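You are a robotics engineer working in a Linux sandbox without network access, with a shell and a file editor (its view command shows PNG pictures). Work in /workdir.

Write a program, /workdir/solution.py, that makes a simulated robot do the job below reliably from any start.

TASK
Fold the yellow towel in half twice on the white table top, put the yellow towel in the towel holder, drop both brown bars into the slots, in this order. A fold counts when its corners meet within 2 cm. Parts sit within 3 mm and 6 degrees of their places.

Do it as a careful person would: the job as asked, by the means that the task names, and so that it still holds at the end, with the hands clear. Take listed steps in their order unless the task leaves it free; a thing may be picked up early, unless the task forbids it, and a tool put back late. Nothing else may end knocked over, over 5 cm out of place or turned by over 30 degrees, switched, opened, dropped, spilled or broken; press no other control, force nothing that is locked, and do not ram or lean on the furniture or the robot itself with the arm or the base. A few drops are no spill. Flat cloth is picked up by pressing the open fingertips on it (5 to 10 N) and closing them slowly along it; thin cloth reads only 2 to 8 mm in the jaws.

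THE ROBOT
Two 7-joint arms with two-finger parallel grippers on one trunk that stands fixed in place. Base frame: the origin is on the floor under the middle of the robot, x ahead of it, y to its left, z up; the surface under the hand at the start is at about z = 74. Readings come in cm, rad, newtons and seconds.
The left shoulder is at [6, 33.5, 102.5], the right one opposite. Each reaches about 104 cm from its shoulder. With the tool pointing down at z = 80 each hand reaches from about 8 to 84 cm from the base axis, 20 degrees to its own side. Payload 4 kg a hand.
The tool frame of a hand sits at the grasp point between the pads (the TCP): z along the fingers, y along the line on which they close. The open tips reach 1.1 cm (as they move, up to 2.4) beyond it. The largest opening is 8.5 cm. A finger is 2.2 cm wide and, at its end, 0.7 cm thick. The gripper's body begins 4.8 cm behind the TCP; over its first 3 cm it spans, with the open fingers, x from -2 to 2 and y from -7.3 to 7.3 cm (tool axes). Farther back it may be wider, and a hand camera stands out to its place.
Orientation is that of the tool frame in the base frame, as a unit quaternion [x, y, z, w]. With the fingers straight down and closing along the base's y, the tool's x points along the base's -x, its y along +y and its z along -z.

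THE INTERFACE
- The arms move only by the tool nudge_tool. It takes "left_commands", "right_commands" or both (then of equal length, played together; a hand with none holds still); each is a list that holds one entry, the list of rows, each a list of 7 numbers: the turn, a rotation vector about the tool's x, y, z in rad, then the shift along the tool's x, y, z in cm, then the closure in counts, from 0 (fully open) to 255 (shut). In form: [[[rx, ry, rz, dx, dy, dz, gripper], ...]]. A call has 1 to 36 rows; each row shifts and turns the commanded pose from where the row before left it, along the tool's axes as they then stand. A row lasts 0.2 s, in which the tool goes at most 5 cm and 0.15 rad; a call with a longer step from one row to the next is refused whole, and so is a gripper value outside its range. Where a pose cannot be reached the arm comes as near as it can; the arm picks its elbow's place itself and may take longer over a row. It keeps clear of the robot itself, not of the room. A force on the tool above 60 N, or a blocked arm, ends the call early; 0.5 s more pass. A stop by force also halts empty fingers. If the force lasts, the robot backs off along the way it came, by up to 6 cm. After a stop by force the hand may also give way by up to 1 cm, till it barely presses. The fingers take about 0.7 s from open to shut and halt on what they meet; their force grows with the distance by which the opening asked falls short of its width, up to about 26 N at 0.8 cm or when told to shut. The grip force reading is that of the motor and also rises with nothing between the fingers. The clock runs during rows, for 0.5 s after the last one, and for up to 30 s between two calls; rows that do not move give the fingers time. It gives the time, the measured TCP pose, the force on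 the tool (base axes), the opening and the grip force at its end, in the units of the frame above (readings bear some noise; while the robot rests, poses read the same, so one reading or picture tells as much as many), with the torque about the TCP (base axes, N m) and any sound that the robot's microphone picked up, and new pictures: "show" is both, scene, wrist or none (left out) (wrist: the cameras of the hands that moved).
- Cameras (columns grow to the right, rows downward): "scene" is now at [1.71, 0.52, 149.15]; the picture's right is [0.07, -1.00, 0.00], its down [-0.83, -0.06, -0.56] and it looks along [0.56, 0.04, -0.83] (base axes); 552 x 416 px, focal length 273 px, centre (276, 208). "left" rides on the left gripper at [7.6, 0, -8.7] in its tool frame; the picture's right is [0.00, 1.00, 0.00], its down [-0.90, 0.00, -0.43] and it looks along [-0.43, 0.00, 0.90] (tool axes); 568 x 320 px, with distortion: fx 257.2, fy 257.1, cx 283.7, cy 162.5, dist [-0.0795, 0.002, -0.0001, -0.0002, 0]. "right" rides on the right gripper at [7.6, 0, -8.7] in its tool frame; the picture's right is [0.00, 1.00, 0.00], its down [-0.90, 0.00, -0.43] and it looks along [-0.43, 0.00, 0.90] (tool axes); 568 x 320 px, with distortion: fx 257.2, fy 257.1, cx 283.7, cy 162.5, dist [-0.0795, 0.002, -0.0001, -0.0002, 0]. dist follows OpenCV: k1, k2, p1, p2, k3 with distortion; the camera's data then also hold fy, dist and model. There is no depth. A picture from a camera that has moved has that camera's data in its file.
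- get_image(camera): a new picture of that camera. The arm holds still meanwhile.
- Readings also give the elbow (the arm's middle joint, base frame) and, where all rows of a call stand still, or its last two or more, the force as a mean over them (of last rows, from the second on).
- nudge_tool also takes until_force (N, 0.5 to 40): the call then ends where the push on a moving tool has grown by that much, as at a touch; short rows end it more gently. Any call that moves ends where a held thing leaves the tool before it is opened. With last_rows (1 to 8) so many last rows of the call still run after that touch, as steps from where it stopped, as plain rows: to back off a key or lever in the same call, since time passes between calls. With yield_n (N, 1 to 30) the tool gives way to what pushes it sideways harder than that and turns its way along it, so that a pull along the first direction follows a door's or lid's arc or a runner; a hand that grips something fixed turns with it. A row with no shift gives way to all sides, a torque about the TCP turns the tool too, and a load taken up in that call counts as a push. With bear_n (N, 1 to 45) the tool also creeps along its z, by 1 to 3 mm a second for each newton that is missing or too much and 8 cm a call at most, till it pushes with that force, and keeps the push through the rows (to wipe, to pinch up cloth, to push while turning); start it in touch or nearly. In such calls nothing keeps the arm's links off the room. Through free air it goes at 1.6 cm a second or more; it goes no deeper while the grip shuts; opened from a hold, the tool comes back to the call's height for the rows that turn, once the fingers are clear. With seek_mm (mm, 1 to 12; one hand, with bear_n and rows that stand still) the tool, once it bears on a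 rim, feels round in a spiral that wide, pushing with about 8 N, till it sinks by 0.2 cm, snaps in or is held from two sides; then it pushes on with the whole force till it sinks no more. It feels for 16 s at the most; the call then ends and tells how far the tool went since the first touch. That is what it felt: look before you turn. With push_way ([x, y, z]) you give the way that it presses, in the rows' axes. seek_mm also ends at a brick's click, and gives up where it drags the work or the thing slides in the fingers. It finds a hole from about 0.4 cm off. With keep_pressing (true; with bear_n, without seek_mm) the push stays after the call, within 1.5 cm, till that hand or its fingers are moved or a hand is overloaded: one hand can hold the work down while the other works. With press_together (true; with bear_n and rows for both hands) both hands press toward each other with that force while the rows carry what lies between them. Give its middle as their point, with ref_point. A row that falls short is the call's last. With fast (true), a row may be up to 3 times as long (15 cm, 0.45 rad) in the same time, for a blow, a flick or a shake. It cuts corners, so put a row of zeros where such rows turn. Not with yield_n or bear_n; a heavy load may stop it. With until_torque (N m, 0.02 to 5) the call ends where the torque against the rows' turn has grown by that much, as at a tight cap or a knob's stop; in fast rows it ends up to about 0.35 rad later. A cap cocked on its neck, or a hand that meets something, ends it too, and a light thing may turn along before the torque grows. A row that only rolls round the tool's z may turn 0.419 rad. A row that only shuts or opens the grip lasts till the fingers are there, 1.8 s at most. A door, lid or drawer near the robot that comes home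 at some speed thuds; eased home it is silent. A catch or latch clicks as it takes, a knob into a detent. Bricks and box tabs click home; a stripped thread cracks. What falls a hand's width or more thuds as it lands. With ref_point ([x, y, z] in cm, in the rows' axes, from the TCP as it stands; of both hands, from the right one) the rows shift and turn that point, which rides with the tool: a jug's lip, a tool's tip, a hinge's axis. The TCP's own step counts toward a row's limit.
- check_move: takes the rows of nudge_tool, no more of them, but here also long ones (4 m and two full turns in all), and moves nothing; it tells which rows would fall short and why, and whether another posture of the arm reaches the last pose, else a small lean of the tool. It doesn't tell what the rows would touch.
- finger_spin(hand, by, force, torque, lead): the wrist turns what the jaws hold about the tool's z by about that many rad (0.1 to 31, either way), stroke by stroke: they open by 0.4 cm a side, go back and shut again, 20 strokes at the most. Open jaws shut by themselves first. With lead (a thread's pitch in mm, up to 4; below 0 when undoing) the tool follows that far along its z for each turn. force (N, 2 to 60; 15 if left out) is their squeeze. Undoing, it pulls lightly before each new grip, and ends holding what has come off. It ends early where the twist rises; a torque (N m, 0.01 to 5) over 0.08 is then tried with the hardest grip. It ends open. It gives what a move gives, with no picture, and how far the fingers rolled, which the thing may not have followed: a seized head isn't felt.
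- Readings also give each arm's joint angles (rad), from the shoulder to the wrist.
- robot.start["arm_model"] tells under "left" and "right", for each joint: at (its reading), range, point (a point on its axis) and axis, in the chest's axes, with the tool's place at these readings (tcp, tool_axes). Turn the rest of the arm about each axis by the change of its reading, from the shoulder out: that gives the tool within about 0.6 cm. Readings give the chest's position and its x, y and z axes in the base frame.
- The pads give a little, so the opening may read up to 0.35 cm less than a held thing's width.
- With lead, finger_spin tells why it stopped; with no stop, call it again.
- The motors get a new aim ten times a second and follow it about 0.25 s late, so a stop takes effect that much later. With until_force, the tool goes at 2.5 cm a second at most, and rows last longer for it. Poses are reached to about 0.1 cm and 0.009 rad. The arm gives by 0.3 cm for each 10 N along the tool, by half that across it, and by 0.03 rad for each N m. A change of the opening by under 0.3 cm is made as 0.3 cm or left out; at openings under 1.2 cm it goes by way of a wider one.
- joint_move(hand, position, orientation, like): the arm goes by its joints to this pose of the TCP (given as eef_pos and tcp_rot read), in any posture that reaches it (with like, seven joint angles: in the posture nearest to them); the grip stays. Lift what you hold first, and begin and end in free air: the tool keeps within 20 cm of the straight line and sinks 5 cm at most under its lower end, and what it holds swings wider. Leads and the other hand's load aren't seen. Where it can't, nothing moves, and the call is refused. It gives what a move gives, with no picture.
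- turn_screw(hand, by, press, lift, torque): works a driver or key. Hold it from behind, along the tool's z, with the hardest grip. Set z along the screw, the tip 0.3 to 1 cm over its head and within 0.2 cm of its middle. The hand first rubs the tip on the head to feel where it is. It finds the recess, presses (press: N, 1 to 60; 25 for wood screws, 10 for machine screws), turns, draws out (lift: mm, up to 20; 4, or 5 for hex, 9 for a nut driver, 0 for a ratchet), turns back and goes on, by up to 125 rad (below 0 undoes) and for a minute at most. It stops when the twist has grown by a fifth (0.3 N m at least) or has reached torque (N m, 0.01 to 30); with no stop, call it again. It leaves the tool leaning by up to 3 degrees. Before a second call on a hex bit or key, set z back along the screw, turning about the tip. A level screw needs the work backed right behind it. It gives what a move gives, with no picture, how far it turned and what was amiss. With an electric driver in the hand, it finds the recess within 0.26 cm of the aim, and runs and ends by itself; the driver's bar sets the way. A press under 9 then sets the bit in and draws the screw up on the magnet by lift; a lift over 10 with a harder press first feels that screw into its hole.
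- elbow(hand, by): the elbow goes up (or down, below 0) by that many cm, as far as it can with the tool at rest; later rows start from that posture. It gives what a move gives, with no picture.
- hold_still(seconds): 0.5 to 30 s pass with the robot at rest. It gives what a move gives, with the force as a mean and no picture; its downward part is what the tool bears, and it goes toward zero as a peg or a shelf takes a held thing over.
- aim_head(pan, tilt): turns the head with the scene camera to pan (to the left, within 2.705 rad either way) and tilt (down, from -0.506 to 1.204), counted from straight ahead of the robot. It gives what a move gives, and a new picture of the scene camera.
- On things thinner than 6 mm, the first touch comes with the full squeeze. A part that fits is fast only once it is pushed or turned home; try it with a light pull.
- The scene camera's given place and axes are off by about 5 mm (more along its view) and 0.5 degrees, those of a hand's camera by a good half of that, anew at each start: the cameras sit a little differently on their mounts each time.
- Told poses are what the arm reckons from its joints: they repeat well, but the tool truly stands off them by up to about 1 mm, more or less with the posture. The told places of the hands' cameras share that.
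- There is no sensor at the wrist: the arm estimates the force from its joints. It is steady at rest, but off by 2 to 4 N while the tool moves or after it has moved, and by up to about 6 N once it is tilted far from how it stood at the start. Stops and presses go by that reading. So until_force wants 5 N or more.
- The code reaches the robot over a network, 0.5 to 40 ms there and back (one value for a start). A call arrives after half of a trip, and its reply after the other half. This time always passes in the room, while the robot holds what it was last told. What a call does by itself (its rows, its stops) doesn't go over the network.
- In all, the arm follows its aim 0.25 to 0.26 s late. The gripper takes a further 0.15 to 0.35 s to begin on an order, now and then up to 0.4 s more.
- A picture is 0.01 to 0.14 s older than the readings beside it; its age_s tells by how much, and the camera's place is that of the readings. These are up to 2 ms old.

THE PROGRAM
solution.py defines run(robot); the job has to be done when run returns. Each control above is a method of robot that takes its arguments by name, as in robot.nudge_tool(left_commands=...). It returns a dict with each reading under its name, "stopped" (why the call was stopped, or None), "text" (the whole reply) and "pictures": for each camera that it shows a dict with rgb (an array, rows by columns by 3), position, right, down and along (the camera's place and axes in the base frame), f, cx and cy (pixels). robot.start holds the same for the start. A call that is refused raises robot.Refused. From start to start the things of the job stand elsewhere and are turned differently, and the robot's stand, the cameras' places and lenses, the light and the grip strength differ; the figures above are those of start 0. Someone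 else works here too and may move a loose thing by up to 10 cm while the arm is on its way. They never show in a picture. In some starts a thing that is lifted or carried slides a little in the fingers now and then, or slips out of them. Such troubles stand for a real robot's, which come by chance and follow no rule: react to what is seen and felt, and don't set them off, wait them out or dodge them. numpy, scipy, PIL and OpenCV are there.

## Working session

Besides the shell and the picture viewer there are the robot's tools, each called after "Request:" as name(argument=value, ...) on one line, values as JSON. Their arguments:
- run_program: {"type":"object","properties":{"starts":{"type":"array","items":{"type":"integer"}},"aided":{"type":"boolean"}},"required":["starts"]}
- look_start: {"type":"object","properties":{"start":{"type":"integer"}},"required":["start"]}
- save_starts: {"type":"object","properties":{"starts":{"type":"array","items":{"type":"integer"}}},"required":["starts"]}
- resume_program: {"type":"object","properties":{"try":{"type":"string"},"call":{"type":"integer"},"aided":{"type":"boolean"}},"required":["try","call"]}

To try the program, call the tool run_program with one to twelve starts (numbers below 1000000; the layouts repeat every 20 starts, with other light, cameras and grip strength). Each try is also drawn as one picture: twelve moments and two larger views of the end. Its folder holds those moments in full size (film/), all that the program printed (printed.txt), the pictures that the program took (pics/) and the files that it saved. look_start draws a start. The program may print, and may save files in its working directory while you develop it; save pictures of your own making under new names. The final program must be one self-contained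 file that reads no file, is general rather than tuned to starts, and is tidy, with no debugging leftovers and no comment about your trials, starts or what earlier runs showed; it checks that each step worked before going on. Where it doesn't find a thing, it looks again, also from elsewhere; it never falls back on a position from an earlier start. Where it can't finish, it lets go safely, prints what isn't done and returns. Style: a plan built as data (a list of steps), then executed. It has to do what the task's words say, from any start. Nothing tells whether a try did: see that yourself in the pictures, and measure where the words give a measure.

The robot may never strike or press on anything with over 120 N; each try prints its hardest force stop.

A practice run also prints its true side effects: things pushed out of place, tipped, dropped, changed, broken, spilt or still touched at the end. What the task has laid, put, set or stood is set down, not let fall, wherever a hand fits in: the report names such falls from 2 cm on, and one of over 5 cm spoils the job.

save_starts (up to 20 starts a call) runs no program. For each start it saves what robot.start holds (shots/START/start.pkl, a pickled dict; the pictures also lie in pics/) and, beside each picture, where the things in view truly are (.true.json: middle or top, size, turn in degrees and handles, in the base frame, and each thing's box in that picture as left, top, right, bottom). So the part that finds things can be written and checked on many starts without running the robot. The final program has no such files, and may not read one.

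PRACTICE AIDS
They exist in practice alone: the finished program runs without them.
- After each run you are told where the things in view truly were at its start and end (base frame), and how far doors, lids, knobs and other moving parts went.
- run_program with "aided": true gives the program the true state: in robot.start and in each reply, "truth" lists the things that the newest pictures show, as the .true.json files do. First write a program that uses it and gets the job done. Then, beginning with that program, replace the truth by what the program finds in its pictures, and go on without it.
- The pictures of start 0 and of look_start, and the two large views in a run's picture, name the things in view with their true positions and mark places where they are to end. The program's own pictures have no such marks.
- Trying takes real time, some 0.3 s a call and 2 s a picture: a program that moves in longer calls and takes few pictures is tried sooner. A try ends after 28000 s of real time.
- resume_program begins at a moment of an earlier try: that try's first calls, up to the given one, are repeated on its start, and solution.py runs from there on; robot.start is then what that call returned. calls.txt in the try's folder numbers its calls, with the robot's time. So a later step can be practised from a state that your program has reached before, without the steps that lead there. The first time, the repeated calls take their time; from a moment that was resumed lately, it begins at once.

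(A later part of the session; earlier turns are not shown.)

View /workdir/runs/110_start226/film.png

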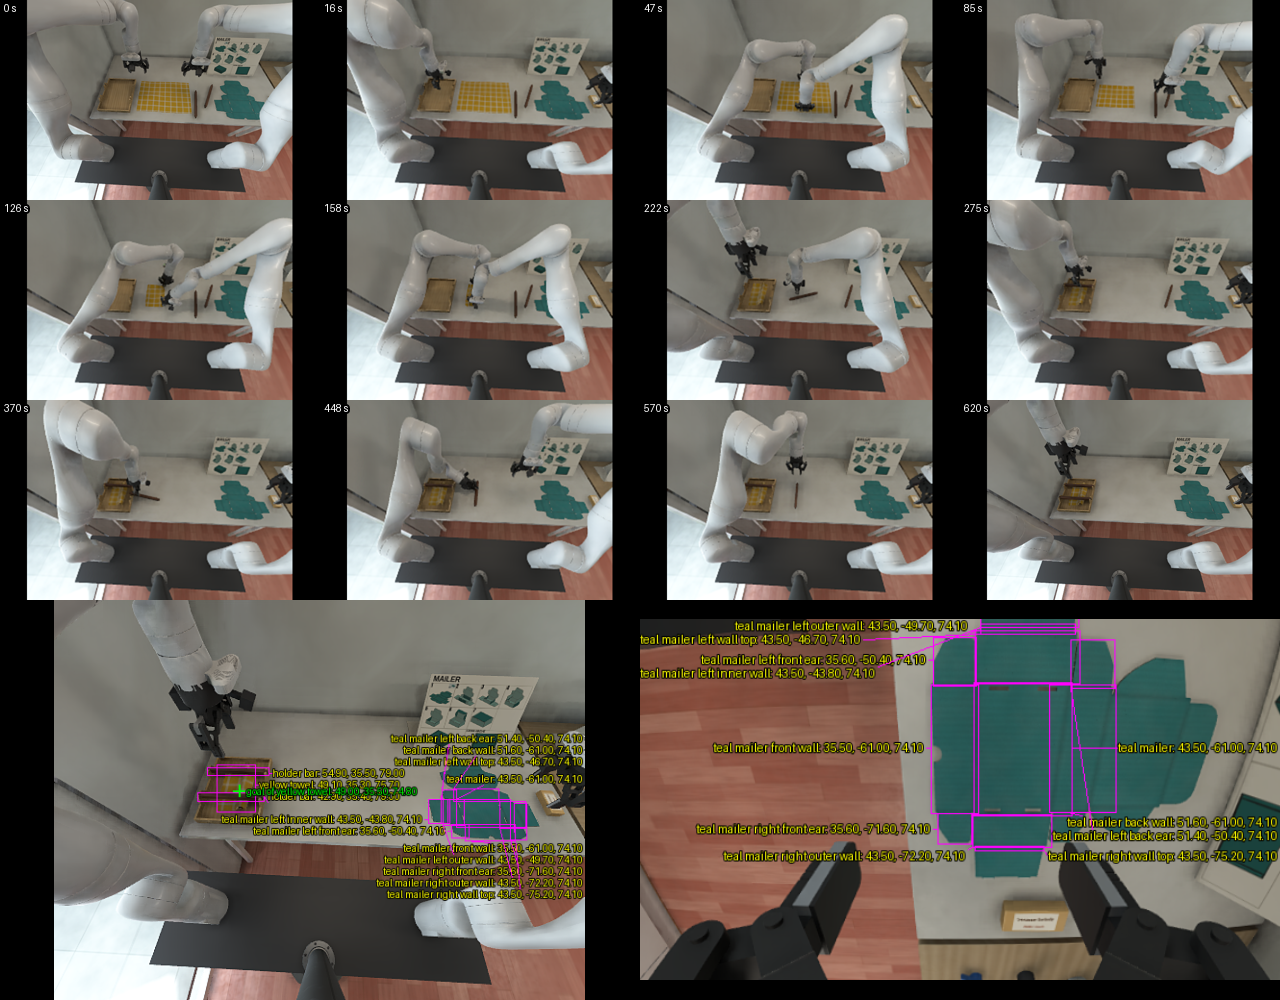

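View /workdir/runs/110_start229/film.png

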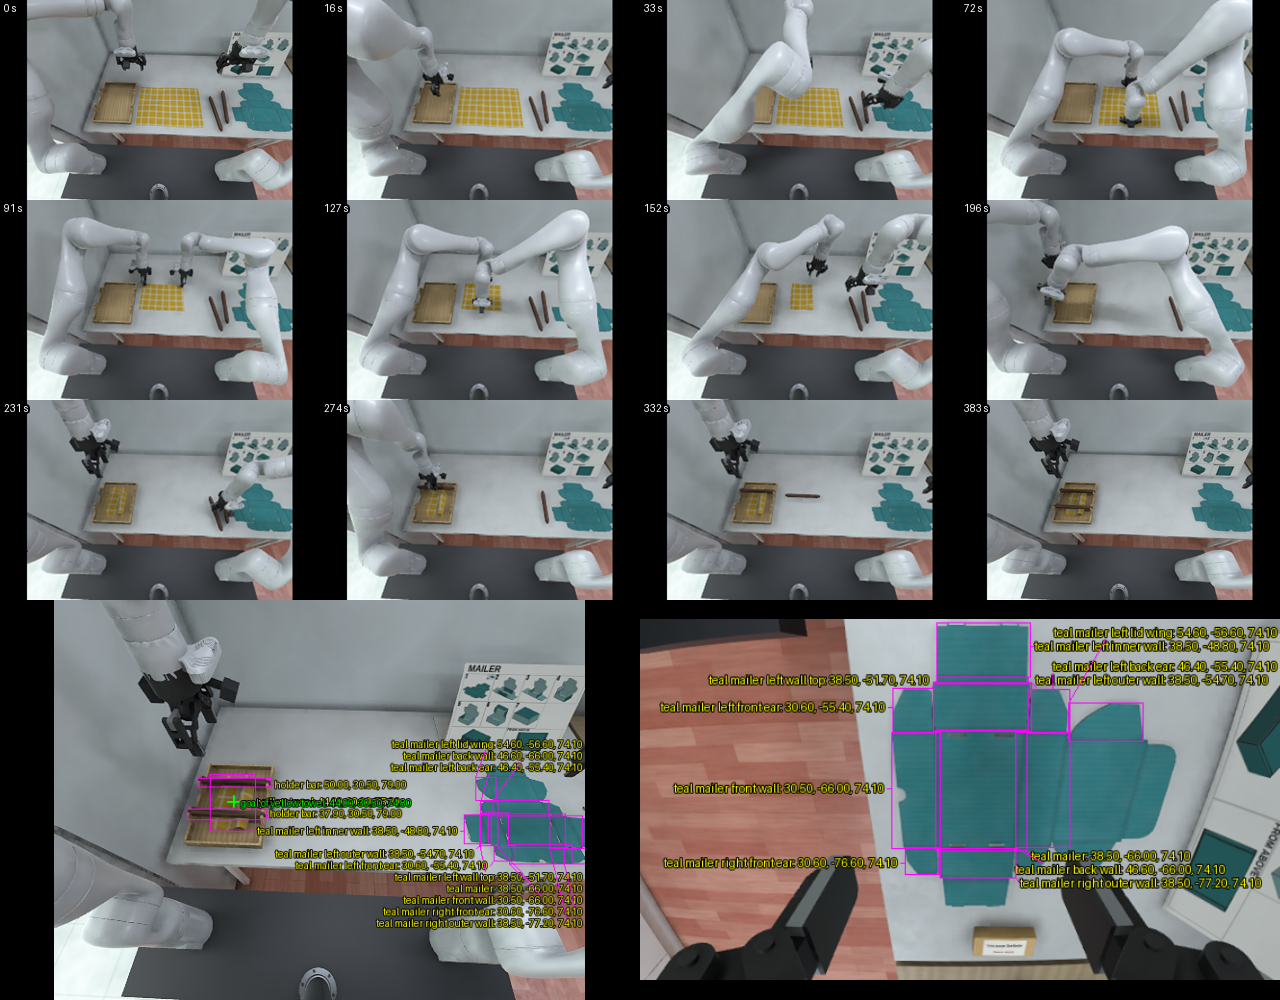

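Request:
run_program(starts=[230,231,232,233,234,235,236,237,238,239])

```text
start 230: the program ran to its end; ended at 384 s after 215 calls; force stops 0; side effects: none; picture: runs/111_start230/film.png
truly, at the start (base frame, cm): yellow towel middle [49.3, -10.2, 74.1], its own corners [[62.6, 11.5, 74.1], [33.4, 9.6, 74.1], [36.0, -31.7, 74.1], [65.3, -30.1, 74.1]], 100% lying open; white table top top [63.5, -31.5, 74.0], turned 90.0 degrees; towel holder top [49.0, 25.5, 74.8], turned 90.0 degrees; holder bar middle [46.4, -37.8, 75.0], turned -172.0 degrees; holder bar middle [46.1, -45.5, 75.0], turned -175.0 degrees; towel holder middle [49.0, 25.5, 77.0], turned -90.0 degrees; teal mailer left inner wall middle [43.5, -53.8, 74.1], turned to 0.0 degrees (shut 90.0, open 0.0); teal mailer left wall top middle [43.5, -56.7, 74.1], turned to 0.0 degrees (shut 90.0, open 0.0); teal mailer left back ear middle [51.4, -60.4, 74.1], turned to 0.0 degrees (shut 90.0, open 0.0); teal mailer left outer wall middle [43.5, -59.7, 74.1], turned to -0.0 degrees (shut 90.0, open 0.0); teal mailer left lid wing middle [59.6, -61.6, 74.1], turned to 0.0 degrees (shut 90.0, open 0.0); teal mailer left front ear middle [35.6, -60.4, 74.1], turned to -0.0 degrees (shut 90.0, open 0.0); teal mailer back wall middle [51.6, -71.0, 74.1], turned to -0.0 degrees (shut 90.0, open 0.0); teal mailer middle [43.5, -71.0, 74.1], turned -90.0 degrees; teal mailer lid middle [59.5, -71.0, 74.1], turned to -0.0 degrees (shut 90.0, open 0.0)
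truly, at the end (base frame, cm): yellow towel middle [49.4, 24.9, 75.8], its own corners [[38.6, 30.0, 75.5], [39.5, 30.2, 74.9], [39.7, 31.0, 75.1], [39.4, 31.0, 75.5]], 21% lying open; white table top top [63.5, -31.5, 74.0], turned 90.0 degrees; towel holder top [48.9, 25.5, 74.8], turned 90.0 degrees; holder bar middle [54.9, 25.4, 79.0], turned -90.0 degrees; holder bar middle [42.9, 25.5, 79.0], turned 90.0 degrees; teal mailer left front ear middle [35.6, -60.4, 74.1], turned to -0.0 degrees (shut 90.0, open 0.0); teal mailer left wall top middle [43.5, -56.7, 74.1], turned to 0.0 degrees (shut 90.0, open 0.0); teal mailer left outer wall middle [43.5, -59.7, 74.1], turned to -0.0 degrees (shut 90.0, open 0.0); teal mailer left inner wall middle [43.5, -53.8, 74.1], turned to 0.0 degrees (shut 90.0, open 0.0); teal mailer front wall middle [35.5, -71.0, 74.1], turned to 0.0 degrees (shut 90.0, open 0.0); teal mailer middle [43.5, -71.0, 74.1], turned -90.0 degrees; teal mailer left back ear middle [51.4, -60.4, 74.1], turned to 0.0 degrees (shut 90.0, open 0.0); teal mailer back wall middle [51.6, -71.0, 74.1], turned to -0.0 degrees (shut 90.0, open 0.0); teal mailer right front ear middle [35.6, -81.6, 74.1], turned to -0.0 degrees (shut 90.0, open 0.0); teal mailer left lid wing middle [59.6, -61.6, 74.1], turned to 0.0 degrees (shut 90.0, open 0.0); teal mailer right outer wall middle [43.5, -82.2, 74.1], turned to -0.0 degrees (shut 90.0, open 0.0)
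truly, parts that move: teal mailer left inner wall turns from 90 (shut) to 0 (open) degrees: 0 at the start, 0 to 0 on the way, 0 at the end; teal mailer left wall top turns from 90 (shut) to 0 (open) degrees: 0 at the start, 0 to 0 on the way, 0 at the end; teal mailer left back ear turns from 90 (shut) to 0 (open) degrees: 0 at the start, 0 to 0 on the way, 0 at the end; teal mailer left outer wall turns from 90 (shut) to 0 (open) degrees: -0 at the start, -0 to -0 on the way, -0 at the end; teal mailer left lid wing turns from 90 (shut) to 0 (open) degrees: 0 at the start, 0 to 0 on the way, 0 at the end; teal mailer left front ear turns from 90 (shut) to 0 (open) degrees: -0 at the start, -0 to -0 on the way, -0 at the end; teal mailer back wall turns from 90 (shut) to 0 (open) degrees: -0 at the start, -0 to -0 on the way, -0 at the end; teal mailer lid turns from 90 (shut) to 0 (open) degrees: -0 at the start, -0 to -0 on the way, -0 at the end
Done.

start 231: the program ran to its end; ended at 369 s after 206 calls; force stops 0; side effects: none; picture: runs/111_start231/film.png
truly, at the start (base frame, cm): yellow towel middle [55.0, -1.5, 74.1], its own corners [[69.7, 19.3, 74.1], [40.4, 19.3, 74.1], [40.3, -22.1, 74.1], [69.6, -22.4, 74.1]], 99% lying open; white table top top [68.5, -21.5, 74.0], turned 90.0 degrees; towel holder top [54.0, 35.5, 74.8], turned 90.0 degrees; holder bar middle [62.4, -27.3, 75.0], turned -172.0 degrees; holder bar middle [55.7, -37.4, 75.0], turned -10.0 degrees; towel holder middle [54.0, 35.5, 77.0], turned -90.0 degrees; teal mailer left inner wall middle [48.5, -43.8, 74.1], turned to 0.0 degrees (shut 90.0, open 0.0); teal mailer left wall top middle [48.5, -46.8, 74.1], turned to 0.0 degrees (shut 90.0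, open 0.0)
truly, at the end (base frame, cm): yellow towel middle [54.1, 34.1, 75.3], its own corners [[44.1, 41.3, 75.4], [44.4, 41.1, 74.9], [44.6, 41.0, 75.1], [44.2, 41.2, 75.2]], 26% lying open; white table top top [68.5, -21.5, 74.0], turned 90.0 degrees; towel holder top [53.9, 35.5, 74.8], turned 90.0 degrees; holder bar middle [59.9, 35.6, 79.0], turned 90.0 degrees; holder bar middle [47.9, 35.5, 79.0], turned -90.0 degrees; teal mailer front wall middle [40.5, -61.0, 74.1], turned to 0.0 degrees (shut 90.0, open 0.0); teal mailer left front ear middle [40.6, -50.4, 74.1], turned to -0.0 degrees (shut 90.0, open 0.0); teal mailer middle [48.5, -61.0, 74.1], turned -90.0 degrees; teal mailer right front ear middle [40.6, -71.6, 74.1], turned to -0.0 degrees (shut 90.0, open 0.0); teal mailer left outer wall middle [48.5, -49.7, 74.1], turned to -0.0 degrees (shut 90.0, open 0.0); teal mailer left wall top middle [48.5, -46.8, 74.1], turned to 0.0 degrees (shut 90.0, open 0.0); teal mailer left inner wall middle [48.5, -43.8, 74.1], turned to 0.0 degrees (shut 90.0, open 0.0); teal mailer right outer wall middle [48.5, -72.3, 74.1], turned to -0.0 degrees (shut 90.0, open 0.0); teal mailer back wall middle [56.6, -61.0, 74.1], turned to -0.0 degrees (shut 90.0, open 0.0); teal mailer right wall top middle [48.5, -75.2, 74.1], turned to 0.0 degrees (shut 90.0, open 0.0); teal mailer left back ear middle [56.4, -50.4, 74.1], turned to 0.0 degrees (shut 90.0, open 0.0)
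truly, parts that move: teal mailer left inner wall turns from 90 (shut) to 0 (open) degrees: 0 at the start, 0 to 0 on the way, 0 at the end; teal mailer left wall top turns from 90 (shut) to 0 (open) degrees: 0 at the start, 0 to 0 on the way, 0 at the end; teal mailer front wall turns from 90 (shut) to 0 (open) degrees: 0 at the start, 0 to 0 on the way, 0 at the end; teal mailer left front ear turns from 90 (shut) to 0 (open) degrees: -0 at the start, -0 to -0 on the way, -0 at the end; teal mailer right front ear turns from 90 (shut) to 0 (open) degrees: -0 at the start, -0 to -0 on the way, -0 at the end; teal mailer left outer wall turns from 90 (shut) to 0 (open) degrees: -0 at the start, -0 to -0 on the way, -0 at the end; teal mailer right outer wall turns from 90 (shut) to 0 (open) degrees: -0 at the start, -0 to -0 on the way, -0 at the end; teal mailer back wall turns from 90 (shut) to 0 (open) degrees: -0 at the start, -0 to -0 on the way, -0 at the end
Done.

start 232: the program ran to its end; ended at 383 s after 207 calls; force stops 0; side effects: none; picture: runs/111_start232/film.png
truly, at the start (base frame, cm): yellow towel middle [55.0, 3.5, 74.1], its own corners [[69.7, 24.3, 74.1], [40.4, 24.3, 74.1], [40.3, -17.1, 74.1], [69.6, -17.4, 74.1]], 99% lying open; white table top top [68.5, -16.5, 74.0], turned 90.0 degrees; towel holder top [54.0, 40.5, 74.8], turned 90.0 degrees; holder bar middle [62.2, -23.7, 75.0], turned 174.0 degrees; holder bar middle [50.9, -30.8, 75.0], turned 169.0 degrees; towel holder middle [54.0, 40.5, 77.0], turned -90.0 degrees; teal mailer left inner wall middle [48.5, -38.8, 74.1], turned to 0.0 degrees (shut 90.0, open 0.0); teal mailer left wall top middle [48.5, -41.8, 74.1], turned to 0.0 degrees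 (shut 90.0, open 0.0)
truly, at the end (base frame, cm): yellow towel middle [54.0, 39.9, 75.7], its own corners [[43.8, 46.3, 75.4], [44.0, 45.9, 74.9], [44.3, 45.8, 75.1], [44.3, 46.1, 75.2]], 21% lying open; white table top top [68.5, -16.5, 74.0], turned 90.0 degrees; towel holder top [54.1, 40.5, 74.8], turned 90.0 degrees; holder bar middle [60.1, 40.5, 79.0], turned 90.0 degrees; holder bar middle [48.1, 40.5, 79.0], turned 90.0 degrees; teal mailer front wall middle [40.5, -56.0, 74.1], turned to 0.0 degrees (shut 90.0, open 0.0); teal mailer right front ear middle [40.6, -66.6, 74.1], turned to -0.0 degrees (shut 90.0, open 0.0); teal mailer middle [48.5, -56.0, 74.1], turned -90.0 degrees; teal mailer left front ear middle [40.6, -45.4, 74.1], turned to -0.0 degrees (shut 90.0, open 0.0); teal mailer right outer wall middle [48.5, -67.3, 74.1], turned to -0.0 degrees (shut 90.0, open 0.0); teal mailer right wall top middle [48.5, -70.2, 74.1], turned to 0.0 degrees (shut 90.0, open 0.0); teal mailer left outer wall middle [48.5, -44.7, 74.1], turned to -0.0 degrees (shut 90.0, open 0.0); teal mailer right inner wall middle [48.5, -73.2, 74.1], turned to 0.0 degrees (shut 90.0, open 0.0); teal mailer left wall top middle [48.5, -41.8, 74.1], turned to 0.0 degrees (shut 90.0, open 0.0); teal mailer back wall middle [56.6, -56.0, 74.1], turned to -0.0 degrees (shut 90.0, open 0.0); teal mailer right back ear middle [56.4, -66.6, 74.1], turned to 0.0 degrees (shut 90.0, open 0.0)
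truly, parts that move: teal mailer left inner wall turns from 90 (shut) to 0 (open) degrees: 0 at the start, 0 to 0 on the way, 0 at the end; teal mailer left wall top turns from 90 (shut) to 0 (open) degrees: 0 at the start, 0 to 0 on the way, 0 at the end; teal mailer front wall turns from 90 (shut) to 0 (open) degrees: 0 at the start, 0 to 0 on the way, 0 at the end; teal mailer right front ear turns from 90 (shut) to 0 (open) degrees: -0 at the start, -0 to -0 on the way, -0 at the end; teal mailer left front ear turns from 90 (shut) to 0 (open) degrees: -0 at the start, -0 to -0 on the way, -0 at the end; teal mailer right outer wall turns from 90 (shut) to 0 (open) degrees: -0 at the start, -0 to -0 on the way, -0 at the end; teal mailer right wall top turns from 90 (shut) to 0 (open) degrees: 0 at the start, 0 to 0 on the way, 0 at the end; teal mailer left outer wall turns from 90 (shut) to 0 (open) degrees: -0 at the start, -0 to -0 on the way, -0 at the end
Done.

start 233: the program ran to its end; ended at 384 s after 230 calls; force stops 0; side effects: none; picture: runs/111_start233/film.png
truly, at the start (base frame, cm): yellow towel middle [55.1, -5.0, 74.1], its own corners [[71.3, 14.7, 74.1], [42.1, 16.8, 74.1], [39.0, -24.5, 74.1], [68.2, -26.9, 74.1]], 100% lying open; white table top top [63.5, -26.5, 74.0], turned 90.0 degrees; towel holder top [49.0, 30.5, 74.8], turned 90.0 degrees; holder bar middle [43.9, -32.1, 75.0], turned 178.0 degrees; holder bar middle [52.3, -42.3, 75.0], turned 153.0 degrees; towel holder middle [49.0, 30.5, 77.0], turned -90.0 degrees; teal mailer left inner wall middle [43.5, -48.8, 74.1], turned to 0.0 degrees (shut 90.0, open 0.0); teal mailer left wall top middle [43.5, -51.7, 74.1], turned to 0.0 degrees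 (shut 90.0, open 0.0); teal mailer left outer wall middle [43.5, -54.7, 74.1], turned to -0.0 degrees (shut 90.0, open 0.0); teal mailer left back ear middle [51.4, -55.4, 74.1], turned to 0.0 degrees (shut 90.0, open 0.0)
truly, at the end (base frame, cm): yellow towel middle [48.9, 29.8, 75.6], its own corners [[38.7, 36.1, 75.4], [38.8, 36.0, 74.9], [39.2, 35.9, 75.1], [39.0, 36.0, 75.2]], 23% lying open; white table top top [63.5, -26.5, 74.0], turned 90.0 degrees; towel holder top [49.0, 30.5, 74.8], turned 90.0 degrees; holder bar middle [55.0, 30.5, 79.0], turned 90.0 degrees; holder bar middle [43.0, 30.5, 79.0], turned 90.0 degrees; teal mailer left front ear middle [35.6, -55.4, 74.1], turned to -0.0 degrees (shut 90.0, open 0.0); teal mailer front wall middle [35.5, -66.0, 74.1], turned to 0.0 degrees (shut 90.0, open 0.0); teal mailer left outer wall middle [43.5, -54.7, 74.1], turned to -0.0 degrees (shut 90.0, open 0.0); teal mailer left wall top middle [43.5, -51.7, 74.1], turned to 0.0 degrees (shut 90.0, open 0.0); teal mailer middle [43.5, -66.0, 74.1], turned -90.0 degrees; teal mailer left inner wall middle [43.5, -48.8, 74.1], turned to 0.0 degrees (shut 90.0, open 0.0); teal mailer left back ear middle [51.4, -55.4, 74.1], turned to 0.0 degrees (shut 90.0, open 0.0); teal mailer back wall middle [51.6, -66.0, 74.1], turned to -0.0 degrees (shut 90.0, open 0.0); teal mailer right front ear middle [35.6, -76.6, 74.1], turned to -0.0 degrees (shut 90.0, open 0.0); teal mailer right outer wall middle [43.5, -77.2, 74.1], turned to -0.0 degrees (shut 90.0, open 0.0); teal mailer right wall top middle [43.5, -80.2, 74.1], turned to 0.0 degrees (shut 90.0, open 0.0)
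truly, parts that move: teal mailer left inner wall turns from 90 (shut) to 0 (open) degrees: 0 at the start, 0 to 0 on the way, 0 at the end; teal mailer left wall top turns from 90 (shut) to 0 (open) degrees: 0 at the start, 0 to 0 on the way, 0 at the end; teal mailer left outer wall turns from 90 (shut) to 0 (open) degrees: -0 at the start, -0 to -0 on the way, -0 at the end; teal mailer left back ear turns from 90 (shut) to 0 (open) degrees: 0 at the start, 0 to 0 on the way, 0 at the end; teal mailer left front ear turns from 90 (shut) to 0 (open) degrees: -0 at the start, -0 to -0 on the way, -0 at the end; teal mailer front wall turns from 90 (shut) to 0 (open) degrees: 0 at the start, 0 to 0 on the way, 0 at the end; teal mailer back wall turns from 90 (shut) to 0 (open) degrees: -0 at the start, -0 to -0 on the way, -0 at the end; teal mailer right front ear turns from 90 (shut) to 0 (open) degrees: -0 at the start, -0 to -0 on the way, -0 at the end
set one bar into its slots: stopped in row 3 (right hand): the held thing left the tool; the commanded pose is now the measured one
set one bar into its slots: stopped in row 15 (right hand): the held thing left the tool; the commanded pose is now the measured one
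Done.

start 234: the program ran to its end; ended at 364 s after 207 calls; force stops 0; side effects: none; picture: runs/111_start234/film.png
truly, at the start (base frame, cm): yellow towel middle [55.0, -1.2, 74.1], its own corners [[72.2, 17.6, 74.1], [43.1, 21.3, 74.1], [37.9, -19.8, 74.1], [66.9, -23.7, 74.1]], 100% lying open; white table top top [63.5, -21.5, 74.0], turned 90.0 degrees; towel holder top [49.0, 35.5, 74.8], turned 90.0 degrees; holder bar middle [47.3, -28.1, 75.0], turned -175.0 degrees; holder bar middle [59.0, -37.7, 75.0], turned 164.0 degrees; towel holder middle [49.0, 35.5, 77.0], turned -90.0 degrees; teal mailer left inner wall middle [43.5, -43.8, 74.1], turned to 0.0 degrees (shut 90.0, open 0.0)
truly, at the end (base frame, cm): yellow towel middle [48.8, 34.8, 75.5], its own corners [[38.8, 41.3, 75.9], [38.8, 41.1, 74.9], [39.0, 41.2, 75.0], [39.0, 41.3, 75.3]], 24% lying open; white table top top [63.5, -21.5, 74.0], turned 90.0 degrees; towel holder top [49.0, 35.5, 74.8], turned 90.0 degrees; holder bar middle [55.0, 35.5, 79.0], turned 90.0 degrees; holder bar middle [42.9, 35.6, 79.0], turned 90.0 degrees; teal mailer front wall middle [35.5, -61.0, 74.1], turned to 0.0 degrees (shut 90.0, open 0.0); teal mailer left front ear middle [35.6, -50.4, 74.1], turned to -0.0 degrees (shut 90.0, open 0.0); teal mailer middle [43.5, -61.0, 74.1], turned -90.0 degrees; teal mailer left outer wall middle [43.5, -49.7, 74.1], turned to -0.0 degrees (shut 90.0, open 0.0); teal mailer left wall top middle [43.5, -46.7, 74.1], turned to 0.0 degrees (shut 90.0, open 0.0); teal mailer right front ear middle [35.6, -71.6, 74.1], turned to -0.0 degrees (shut 90.0, open 0.0); teal mailer back wall middle [51.6, -61.0, 74.1], turned to -0.0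 degrees (shut 90.0, open 0.0); teal mailer left inner wall middle [43.5, -43.8, 74.1], turned to 0.0 degrees (shut 90.0, open 0.0); teal mailer right outer wall middle [43.5, -72.2, 74.1], turned to -0.0 degrees (shut 90.0, open 0.0); teal mailer left back ear middle [51.4, -50.4, 74.1], turned to 0.0 degrees (shut 90.0, open 0.0); teal mailer right wall top middle [43.5, -75.2, 74.1], turned to 0.0 degrees (shut 90.0, open 0.0)
truly, parts that move: teal mailer left inner wall turns from 90 (shut) to 0 (open) degrees: 0 at the start, 0 to 0 on the way, 0 at the end; teal mailer front wall turns from 90 (shut) to 0 (open) degrees: 0 at the start, 0 to 0 on the way, 0 at the end; teal mailer left front ear turns from 90 (shut) to 0 (open) degrees: -0 at the start, -0 to -0 on the way, -0 at the end; teal mailer left outer wall turns from 90 (shut) to 0 (open) degrees: -0 at the start, -0 to -0 on the way, -0 at the end; teal mailer left wall top turns from 90 (shut) to 0 (open) degrees: 0 at the start, 0 to 0 on the way, 0 at the end; teal mailer right front ear turns from 90 (shut) to 0 (open) degrees: -0 at the start, -0 to -0 on the way, -0 at the end; teal mailer back wall turns from 90 (shut) to 0 (open) degrees: -0 at the start, -0 to -0 on the way, -0 at the end; teal mailer right outer wall turns from 90 (shut) to 0 (open) degrees: -0 at the start, -0 to -0 on the way, -0 at the end
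Done.

start 235: the program ran to its end; ended at 502 s after 299 calls; force stops 0; side effects: none; picture: runs/111_start235/film.png
truly, at the start (base frame, cm): yellow towel middle [53.8, 6.5, 74.1], its own corners [[68.4, 27.3, 74.1], [39.2, 27.3, 74.1], [39.2, -14.1, 74.1], [68.5, -14.4, 74.1]], 100% lying open; white table top top [63.5, -16.5, 74.0], turned 90.0 degrees; towel holder top [49.0, 40.5, 74.8], turned 90.0 degrees; holder bar middle [49.8, -19.5, 75.0], turned -179.0 degrees; holder bar middle [53.5, -28.3, 75.0], turned 12.0 degrees; towel holder middle [49.0, 40.5, 77.0], turned -90.0 degrees; teal mailer left inner wall middle [43.5, -38.8, 74.1], turned to 0.0 degrees (shut 90.0, open 0.0); teal mailer left wall top middle [43.5, -41.7, 74.1], turned to 0.0 degrees (shut 90.0, open 0.0); teal mailer left outer wall middle [43.5, -44.7, 74.1], turned to -0.0 degrees (shut 90.0, open 0.0); teal mailer left front ear middle [35.6, -45.4, 74.1], turned to -0.0 degrees (shut 90.0, open 0.0); teal mailer left back ear middle [51.4, -45.4, 74.1], turned to 0.0 degrees (shut 90.0, open 0.0)
truly, at the end (base frame, cm): yellow towel middle [48.8, 39.7, 75.7], its own corners [[38.7, 46.0, 75.4], [38.8, 45.8, 74.9], [39.0, 45.6, 75.1], [38.8, 45.8, 75.2]], 21% lying open; white table top top [63.5, -16.5, 74.0], turned 90.0 degrees; towel holder top [48.9, 40.3, 74.8], turned 90.0 degrees; holder bar middle [54.8, 40.3, 79.0], turned 90.0 degrees; holder bar middle [42.9, 40.4, 79.0], turned 90.0 degrees; teal mailer front wall middle [35.5, -56.0, 74.1], turned to 0.0 degrees (shut 90.0, open 0.0); teal mailer middle [43.5, -56.0, 74.1], turned -90.0 degrees; teal mailer right front ear middle [35.6, -66.6, 74.1], turned to -0.0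 degrees (shut 90.0, open 0.0); teal mailer right outer wall middle [43.5, -67.2, 74.1], turned to -0.0 degrees (shut 90.0, open 0.0); teal mailer left front ear middle [35.6, -45.4, 74.1], turned to -0.0 degrees (shut 90.0, open 0.0); teal mailer right wall top middle [43.5, -70.2, 74.1], turned to 0.0 degrees (shut 90.0, open 0.0); teal mailer left outer wall middle [43.5, -44.7, 74.1], turned to -0.0 degrees (shut 90.0, open 0.0); teal mailer back wall middle [51.6, -56.0, 74.1], turned to -0.0 degrees (shut 90.0, open 0.0); teal mailer right inner wall middle [43.5, -73.1, 74.1], turned to 0.0 degrees (shut 90.0, open 0.0); teal mailer right back ear middle [51.4, -66.6, 74.1], turned to 0.0 degrees (shut 90.0, open 0.0); teal mailer left wall top middle [43.5, -41.7, 74.1], turned to 0.0 degrees (shut 90.0, open 0.0)
truly, parts that move: teal mailer left inner wall turns from 90 (shut) to 0 (open) degrees: 0 at the start, 0 to 0 on the way, 0 at the end; teal mailer left wall top turns from 90 (shut) to 0 (open) degrees: 0 at the start, 0 to 0 on the way, 0 at the end; teal mailer left outer wall turns from 90 (shut) to 0 (open) degrees: -0 at the start, -0 to -0 on the way, -0 at the end; teal mailer left front ear turns from 90 (shut) to 0 (open) degrees: -0 at the start, -0 to -0 on the way, -0 at the end; teal mailer left back ear turns from 90 (shut) to 0 (open) degrees: 0 at the start, 0 to 0 on the way, 0 at the end; teal mailer front wall turns from 90 (shut) to 0 (open) degrees: 0 at the start, 0 to 0 on the way, 0 at the end; teal mailer right front ear turns from 90 (shut) to 0 (open) degrees: -0 at the start, -0 to -0 on the way, -0 at the end; teal mailer right outer wall turns from 90 (shut) to 0 (open) degrees: -0 at the start, -0 to -0 on the way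, -0 at the end
set one bar into its slots: stopped in row 6 (left hand): the held thing left the tool; the commanded pose is now the measured one
set one bar into its slots: stopped in row 5 (left hand): the held thing left the tool; the commanded pose is now the measured one
set one bar into its slots: stopped in row 4 (left hand): the held thing left the tool; the commanded pose is now the measured one
set the other bar into its slots: stopped in row 5 (left hand): the held thing left the tool; the commanded pose is now the measured one
Done.

start 236: the program ran to its end; ended at 409 s after 232 calls; force stops 0; side effects: none; picture: runs/111_start236/film.png
truly, at the start (base frame, cm): yellow towel middle [43.5, 0.1, 74.1], its own corners [[58.2, 20.9, 74.1], [28.9, 20.9, 74.1], [28.8, -20.4, 74.1], [58.1, -20.8, 74.1]], 99% lying open; white table top top [58.5, -21.5, 74.0], turned 90.0 degrees; towel holder top [44.0, 35.5, 74.8], turned 90.0 degrees; holder bar middle [53.2, -25.1, 75.0], turned 180.0 degrees; holder bar middle [56.6, -37.9, 75.0], turned 20.0 degrees; towel holder middle [44.0, 35.5, 77.0], turned -90.0 degrees; teal mailer left inner wall middle [38.5, -43.8, 74.1], turned to 0.0 degrees (shut 90.0, open 0.0); teal mailer left wall top middle [38.5, -46.7, 74.1], turned to 0.0 degrees (shut 90.0, open 0.0); teal mailer left back ear middle [46.4, -50.4, 74.1], turned to 0.0 degrees (shut 90.0, open 0.0); teal mailer left outer wall middle [38.5, -49.7, 74.1], turned to -0.0 degrees (shut 90.0, open 0.0); teal mailer left lid wing middle [54.6, -51.6, 74.1], turned to 0.0 degrees (shut 90.0, open 0.0)
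truly, at the end (base frame, cm): yellow towel middle [44.0, 34.9, 75.6], its own corners [[33.8, 41.0, 75.3], [33.4, 39.5, 74.9], [34.4, 40.9, 75.0], [34.0, 41.0, 75.1]], 20% lying open; white table top top [58.5, -21.5, 74.0], turned 90.0 degrees; towel holder top [44.0, 35.5, 74.8], turned 90.0 degrees; holder bar middle [49.9, 35.5, 79.0], turned 90.0 degrees; holder bar middle [37.9, 35.4, 79.0], turned 90.0 degrees; teal mailer middle [38.5, -61.0, 74.1], turned -90.0 degrees; teal mailer front wall middle [30.5, -61.0, 74.1], turned to 0.0 degrees (shut 90.0, open 0.0); teal mailer left outer wall middle [38.5, -49.7, 74.1], turned to -0.0 degrees (shut 90.0, open 0.0); teal mailer left front ear middle [30.6, -50.4, 74.1], turned to -0.0 degrees (shut 90.0, open 0.0); teal mailer back wall middle [46.6, -61.0, 74.1], turned to -0.0 degrees (shut 90.0, open 0.0); teal mailer left wall top middle [38.5, -46.7, 74.1], turned to 0.0 degrees (shut 90.0, open 0.0); teal mailer left back ear middle [46.4, -50.4, 74.1], turned to 0.0 degrees (shut 90.0, open 0.0); teal mailer left inner wall middle [38.5, -43.8, 74.1], turned to 0.0 degrees (shut 90.0, open 0.0); teal mailer right outer wall middle [38.5, -72.2, 74.1], turned to -0.0 degrees (shut 90.0, open 0.0); teal mailer right front ear middle [30.6, -71.6, 74.1], turned to -0.0 degrees (shut 90.0, open 0.0); teal mailer right back ear middle [46.4, -71.6, 74.1], turned to 0.0 degrees (shut 90.0, open 0.0)
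truly, parts that move: teal mailer left inner wall turns from 90 (shut) to 0 (open) degrees: 0 at the start, 0 to 0 on the way, 0 at the end; teal mailer left wall top turns from 90 (shut) to 0 (open) degrees: 0 at the start, 0 to 0 on the way, 0 at the end; teal mailer left back ear turns from 90 (shut) to 0 (open) degrees: 0 at the start, 0 to 0 on the way, 0 at the end; teal mailer left outer wall turns from 90 (shut) to 0 (open) degrees: -0 at the start, -0 to -0 on the way, -0 at the end; teal mailer left lid wing turns from 90 (shut) to 0 (open) degrees: 0 at the start, 0 to 0 on the way, 0 at the end; teal mailer front wall turns from 90 (shut) to 0 (open) degrees: 0 at the start, 0 to 0 on the way, 0 at the end; teal mailer left front ear turns from 90 (shut) to 0 (open) degrees: -0 at the start, -0 to -0 on the way, -0 at the end; teal mailer back wall turns from 90 (shut) to 0 (open) degrees: -0 at the start, -0 to -0 on the way, -0 at the end
set one bar into its slots: the bar is not in the fingers
Done.

start 237: the program ran to its end; ended at 367 s after 206 calls; force stops 0; side effects: none; picture: runs/111_start237/film.png
truly, at the start (base frame, cm): yellow towel middle [51.5, -1.2, 74.1], its own corners [[61.2, 22.4, 74.1], [32.8, 15.8, 74.1], [41.8, -24.5, 74.1], [70.4, -18.3, 74.1]], 100% lying open; white table top top [58.5, -21.5, 74.0], turned 90.0 degrees; towel holder top [44.0, 35.5, 74.8], turned 90.0 degrees; holder bar middle [52.3, -28.2, 75.0], turned 177.0 degrees; holder bar middle [44.3, -38.1, 75.0], turned 167.0 degrees; towel holder middle [44.0, 35.5, 77.0], turned -90.0 degrees; teal mailer left inner wall middle [38.5, -43.8, 74.1], turned to 0.0 degrees (shut 90.0, open 0.0); teal mailer left wall top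 middle [38.5, -46.7, 74.1], turned to 0.0 degrees (shut 90.0, open 0.0); teal mailer left back ear middle [46.4, -50.4, 74.1], turned to 0.0 degrees (shut 90.0, open 0.0); teal mailer left lid wing middle [54.6, -51.6, 74.1], turned to 0.0 degrees (shut 90.0, open 0.0); teal mailer left outer wall middle [38.5, -49.7, 74.1], turned to -0.0 degrees (shut 90.0, open 0.0)
truly, at the end (base frame, cm): yellow towel middle [43.8, 34.9, 75.6], its own corners [[33.5, 40.8, 75.2], [35.3, 37.4, 74.9], [33.9, 40.6, 74.9], [33.8, 40.7, 75.0]], 21% lying open; white table top top [58.5, -21.5, 74.0], turned 90.0 degrees; towel holder top [44.0, 35.5, 74.8], turned 90.0 degrees; holder bar middle [50.1, 35.6, 79.0], turned 90.0 degrees; holder bar middle [38.1, 35.5, 79.0], turned 90.0 degrees; teal mailer middle [38.5, -61.0, 74.1], turned -90.0 degrees; teal mailer front wall middle [30.5, -61.0, 74.1], turned to 0.0 degrees (shut 90.0, open 0.0); teal mailer left outer wall middle [38.5, -49.7, 74.1], turned to -0.0 degrees (shut 90.0, open 0.0); teal mailer left front ear middle [30.6, -50.4, 74.1], turned to -0.0 degrees (shut 90.0, open 0.0); teal mailer back wall middle [46.6, -61.0, 74.1], turned to -0.0 degrees (shut 90.0, open 0.0); teal mailer left wall top middle [38.5, -46.7, 74.1], turned to 0.0 degrees (shut 90.0, open 0.0); teal mailer left back ear middle [46.4, -50.4, 74.1], turned to 0.0 degrees (shut 90.0, open 0.0); teal mailer left inner wall middle [38.5, -43.8, 74.1], turned to 0.0 degrees (shut 90.0, open 0.0); teal mailer right outer wall middle [38.5, -72.2, 74.1], turned to -0.0 degrees (shut 90.0, open 0.0); teal mailer right front ear middle [30.6, -71.6, 74.1], turned to -0.0 degrees (shut 90.0, open 0.0); teal mailer right back ear middle [46.4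, -71.6, 74.1], turned to 0.0 degrees (shut 90.0, open 0.0)
truly, parts that move: teal mailer left inner wall turns from 90 (shut) to 0 (open) degrees: 0 at the start, 0 to 0 on the way, 0 at the end; teal mailer left wall top turns from 90 (shut) to 0 (open) degrees: 0 at the start, 0 to 0 on the way, 0 at the end; teal mailer left back ear turns from 90 (shut) to 0 (open) degrees: 0 at the start, 0 to 0 on the way, 0 at the end; teal mailer left lid wing turns from 90 (shut) to 0 (open) degrees: 0 at the start, 0 to 0 on the way, 0 at the end; teal mailer left outer wall turns from 90 (shut) to 0 (open) degrees: -0 at the start, -0 to -0 on the way, -0 at the end; teal mailer front wall turns from 90 (shut) to 0 (open) degrees: 0 at the start, 0 to 0 on the way, 0 at the end; teal mailer left front ear turns from 90 (shut) to 0 (open) degrees: -0 at the start, -0 to -0 on the way, -0 at the end; teal mailer back wall turns from 90 (shut) to 0 (open) degrees: -0 at the start, -0 to -0 on the way, -0 at the end
Done.

start 238: the program ran to its end; ended at 395 s after 226 calls; force stops 0; side effects: none; picture: runs/111_start238/film.png
truly, at the start (base frame, cm): yellow towel middle [38.2, 4.9, 74.1], its own corners [[54.9, 24.1, 74.1], [25.8, 27.1, 74.1], [21.5, -14.0, 74.1], [50.6, -17.4, 74.1]], 100% lying open; white table top top [53.5, -16.5, 74.0], turned 90.0 degrees; towel holder top [39.0, 40.5, 74.8], turned 90.0 degrees; holder bar middle [48.7, -23.0, 75.0], turned 176.0 degrees; holder bar middle [47.7, -30.1, 75.0], turned -177.0 degrees; towel holder middle [39.0, 40.5, 77.0], turned -90.0 degrees; teal mailer left inner wall middle [33.5, -38.8, 74.1], turned to 0.0 degrees (shut 90.0, open 0.0); teal mailer left lid wing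 middle [49.6, -46.6, 74.1], turned to 0.0 degrees (shut 90.0, open 0.0); teal mailer left back ear middle [41.4, -45.4, 74.1], turned to 0.0 degrees (shut 90.0, open 0.0); teal mailer left wall top middle [33.5, -41.8, 74.1], turned to 0.0 degrees (shut 90.0, open 0.0); teal mailer left outer wall middle [33.5, -44.7, 74.1], turned to -0.0 degrees (shut 90.0, open 0.0)
truly, at the end (base frame, cm): yellow towel middle [38.6, 39.9, 75.7], its own corners [[28.1, 45.8, 75.1], [29.5, 43.2, 74.9], [28.8, 45.9, 74.9], [28.6, 46.1, 75.1]], 22% lying open; white table top top [53.5, -16.5, 74.0], turned 90.0 degrees; towel holder top [39.0, 40.5, 74.8], turned 90.0 degrees; holder bar middle [45.0, 40.5, 79.0], turned 90.0 degrees; holder bar middle [33.0, 40.5, 79.0], turned 90.0 degrees; teal mailer middle [33.5, -56.0, 74.1], turned -90.0 degrees; teal mailer back wall middle [41.6, -56.0, 74.1], turned to -0.0 degrees (shut 90.0, open 0.0); teal mailer right outer wall middle [33.5, -67.2, 74.1], turned to -0.0 degrees (shut 90.0, open 0.0); teal mailer right back ear middle [41.4, -66.6, 74.1], turned to 0.0 degrees (shut 90.0, open 0.0); teal mailer front wall middle [25.5, -56.0, 74.1], turned to 0.0 degrees (shut 90.0, open 0.0); teal mailer right wall top middle [33.5, -70.2, 74.1], turned to 0.0 degrees (shut 90.0, open 0.0); teal mailer left outer wall middle [33.5, -44.7, 74.1], turned to -0.0 degrees (shut 90.0, open 0.0); teal mailer lid middle [49.5, -56.0, 74.1], turned to -0.0 degrees (shut 90.0, open 0.0); teal mailer right front ear middle [25.6, -66.6, 74.1], turned to -0.0 degrees (shut 90.0, open 0.0); teal mailer left back ear middle [41.4, -45.4, 74.1], turned to 0.0 degrees (shut 90.0, open 0.0); teal mailer right lid wing middle [49.6, -65.4, 74.1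], turned to 0.0 degrees (shut 90.0, open 0.0)
truly, parts that move: teal mailer left inner wall turns from 90 (shut) to 0 (open) degrees: 0 at the start, 0 to 0 on the way, 0 at the end; teal mailer left lid wing turns from 90 (shut) to 0 (open) degrees: 0 at the start, 0 to 0 on the way, 0 at the end; teal mailer left back ear turns from 90 (shut) to 0 (open) degrees: 0 at the start, 0 to 0 on the way, 0 at the end; teal mailer left wall top turns from 90 (shut) to 0 (open) degrees: 0 at the start, 0 to 0 on the way, 0 at the end; teal mailer left outer wall turns from 90 (shut) to 0 (open) degrees: -0 at the start, -0 to -0 on the way, -0 at the end; teal mailer back wall turns from 90 (shut) to 0 (open) degrees: -0 at the start, -0 to -0 on the way, -0 at the end; teal mailer right outer wall turns from 90 (shut) to 0 (open) degrees: -0 at the start, -0 to -0 on the way, -0 at the end; teal mailer right back ear turns from 90 (shut) to 0 (open) degrees: 0 at the start, 0 to 0 on the way, 0 at the end
set one bar into its slots: the bar is not in the fingers
Done.

start 239: the program ran to its end; ended at 387 s after 225 calls; force stops 0; side effects: none; picture: runs/111_start239/film.png
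truly, at the start (base frame, cm): yellow towel middle [51.5, -7.7, 74.1], its own corners [[64.4, 14.3, 74.1], [35.2, 11.8, 74.1], [38.6, -29.4, 74.1], [67.8, -27.3, 74.1]], 100% lying open; white table top top [68.5, -26.5, 74.0], turned 90.0 degrees; towel holder top [54.0, 30.5, 74.8], turned 90.0 degrees; holder bar middle [63.5, -36.1, 75.0], turned 171.0 degrees; holder bar middle [63.6, -43.4, 75.0], turned -178.0 degrees; towel holder middle [54.0, 30.5, 77.0], turned -90.0 degrees; teal mailer left inner wall middle [48.5, -48.8, 74.1], turned to 0.0 degrees (shut 90.0, open 0.0); teal mailer left wall top middle [48.5, -51.7, 74.1], turned to 0.0 degrees (shut 90.0, open 0.0); teal mailer left outer wall middle [48.5, -54.7, 74.1], turned to -0.0 degrees (shut 90.0, open 0.0); teal mailer left front ear middle [40.6, -55.4, 74.1], turned to -0.0 degrees (shut 90.0, open 0.0); teal mailer left back ear middle [56.4, -55.4, 74.1], turned to 0.0 degrees (shut 90.0, open 0.0)
truly, at the end (base frame, cm): yellow towel middle [53.6, 29.8, 75.5], its own corners [[43.5, 36.3, 75.9], [43.6, 36.2, 74.9], [43.8, 36.1, 75.1], [43.8, 36.3, 75.4]], 23% lying open; white table top top [68.5, -26.5, 74.0], turned 90.0 degrees; towel holder top [54.0, 30.5, 74.8], turned 90.0 degrees; holder bar middle [60.0, 30.5, 79.0], turned 90.0 degrees; holder bar middle [48.0, 30.5, 79.0], turned 90.0 degrees; teal mailer left front ear middle [40.6, -55.4, 74.1], turned to -0.0 degrees (shut 90.0, open 0.0); teal mailer front wall middle [40.5, -66.0, 74.1], turned to 0.0 degrees (shut 90.0, open 0.0); teal mailer left outer wall middle [48.5, -54.7, 74.1], turned to -0.0 degrees (shut 90.0, open 0.0); teal mailer left wall top middle [48.5, -51.7, 74.1], turned to 0.0 degrees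 (shut 90.0, open 0.0); teal mailer middle [48.5, -66.0, 74.1], turned -90.0 degrees; teal mailer left inner wall middle [48.5, -48.8, 74.1], turned to 0.0 degrees (shut 90.0, open 0.0); teal mailer right front ear middle [40.6, -76.6, 74.1], turned to -0.0 degrees (shut 90.0, open 0.0); teal mailer left back ear middle [56.4, -55.4, 74.1], turned to 0.0 degrees (shut 90.0, open 0.0); teal mailer back wall middle [56.6, -66.0, 74.1], turned to -0.0 degrees (shut 90.0, open 0.0); teal mailer right outer wall middle [48.5, -77.2, 74.1], turned to -0.0 degrees (shut 90.0, open 0.0); teal mailer right wall top middle [48.5, -80.2, 74.1], turned to 0.0 degrees (shut 90.0, open 0.0)
truly, parts that move: teal mailer left inner wall turns from 90 (shut) to 0 (open) degrees: 0 at the start, 0 to 0 on the way, 0 at the end; teal mailer left wall top turns from 90 (shut) to 0 (open) degrees: 0 at the start, 0 to 0 on the way, 0 at the end; teal mailer left outer wall turns from 90 (shut) to 0 (open) degrees: -0 at the start, -0 to -0 on the way, -0 at the end; teal mailer left front ear turns from 90 (shut) to 0 (open) degrees: -0 at the start, -0 to -0 on the way, -0 at the end; teal mailer left back ear turns from 90 (shut) to 0 (open) degrees: 0 at the start, 0 to 0 on the way, 0 at the end; teal mailer front wall turns from 90 (shut) to 0 (open) degrees: 0 at the start, 0 to 0 on the way, 0 at the end; teal mailer right front ear turns from 90 (shut) to 0 (open) degrees: -0 at the start, -0 to -0 on the way, -0 at the end; teal mailer back wall turns from 90 (shut) to 0 (open) degrees: -0 at the start, -0 to -0 on the way, -0 at the end
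set one bar into its slots: the fingers met something
Done.
```

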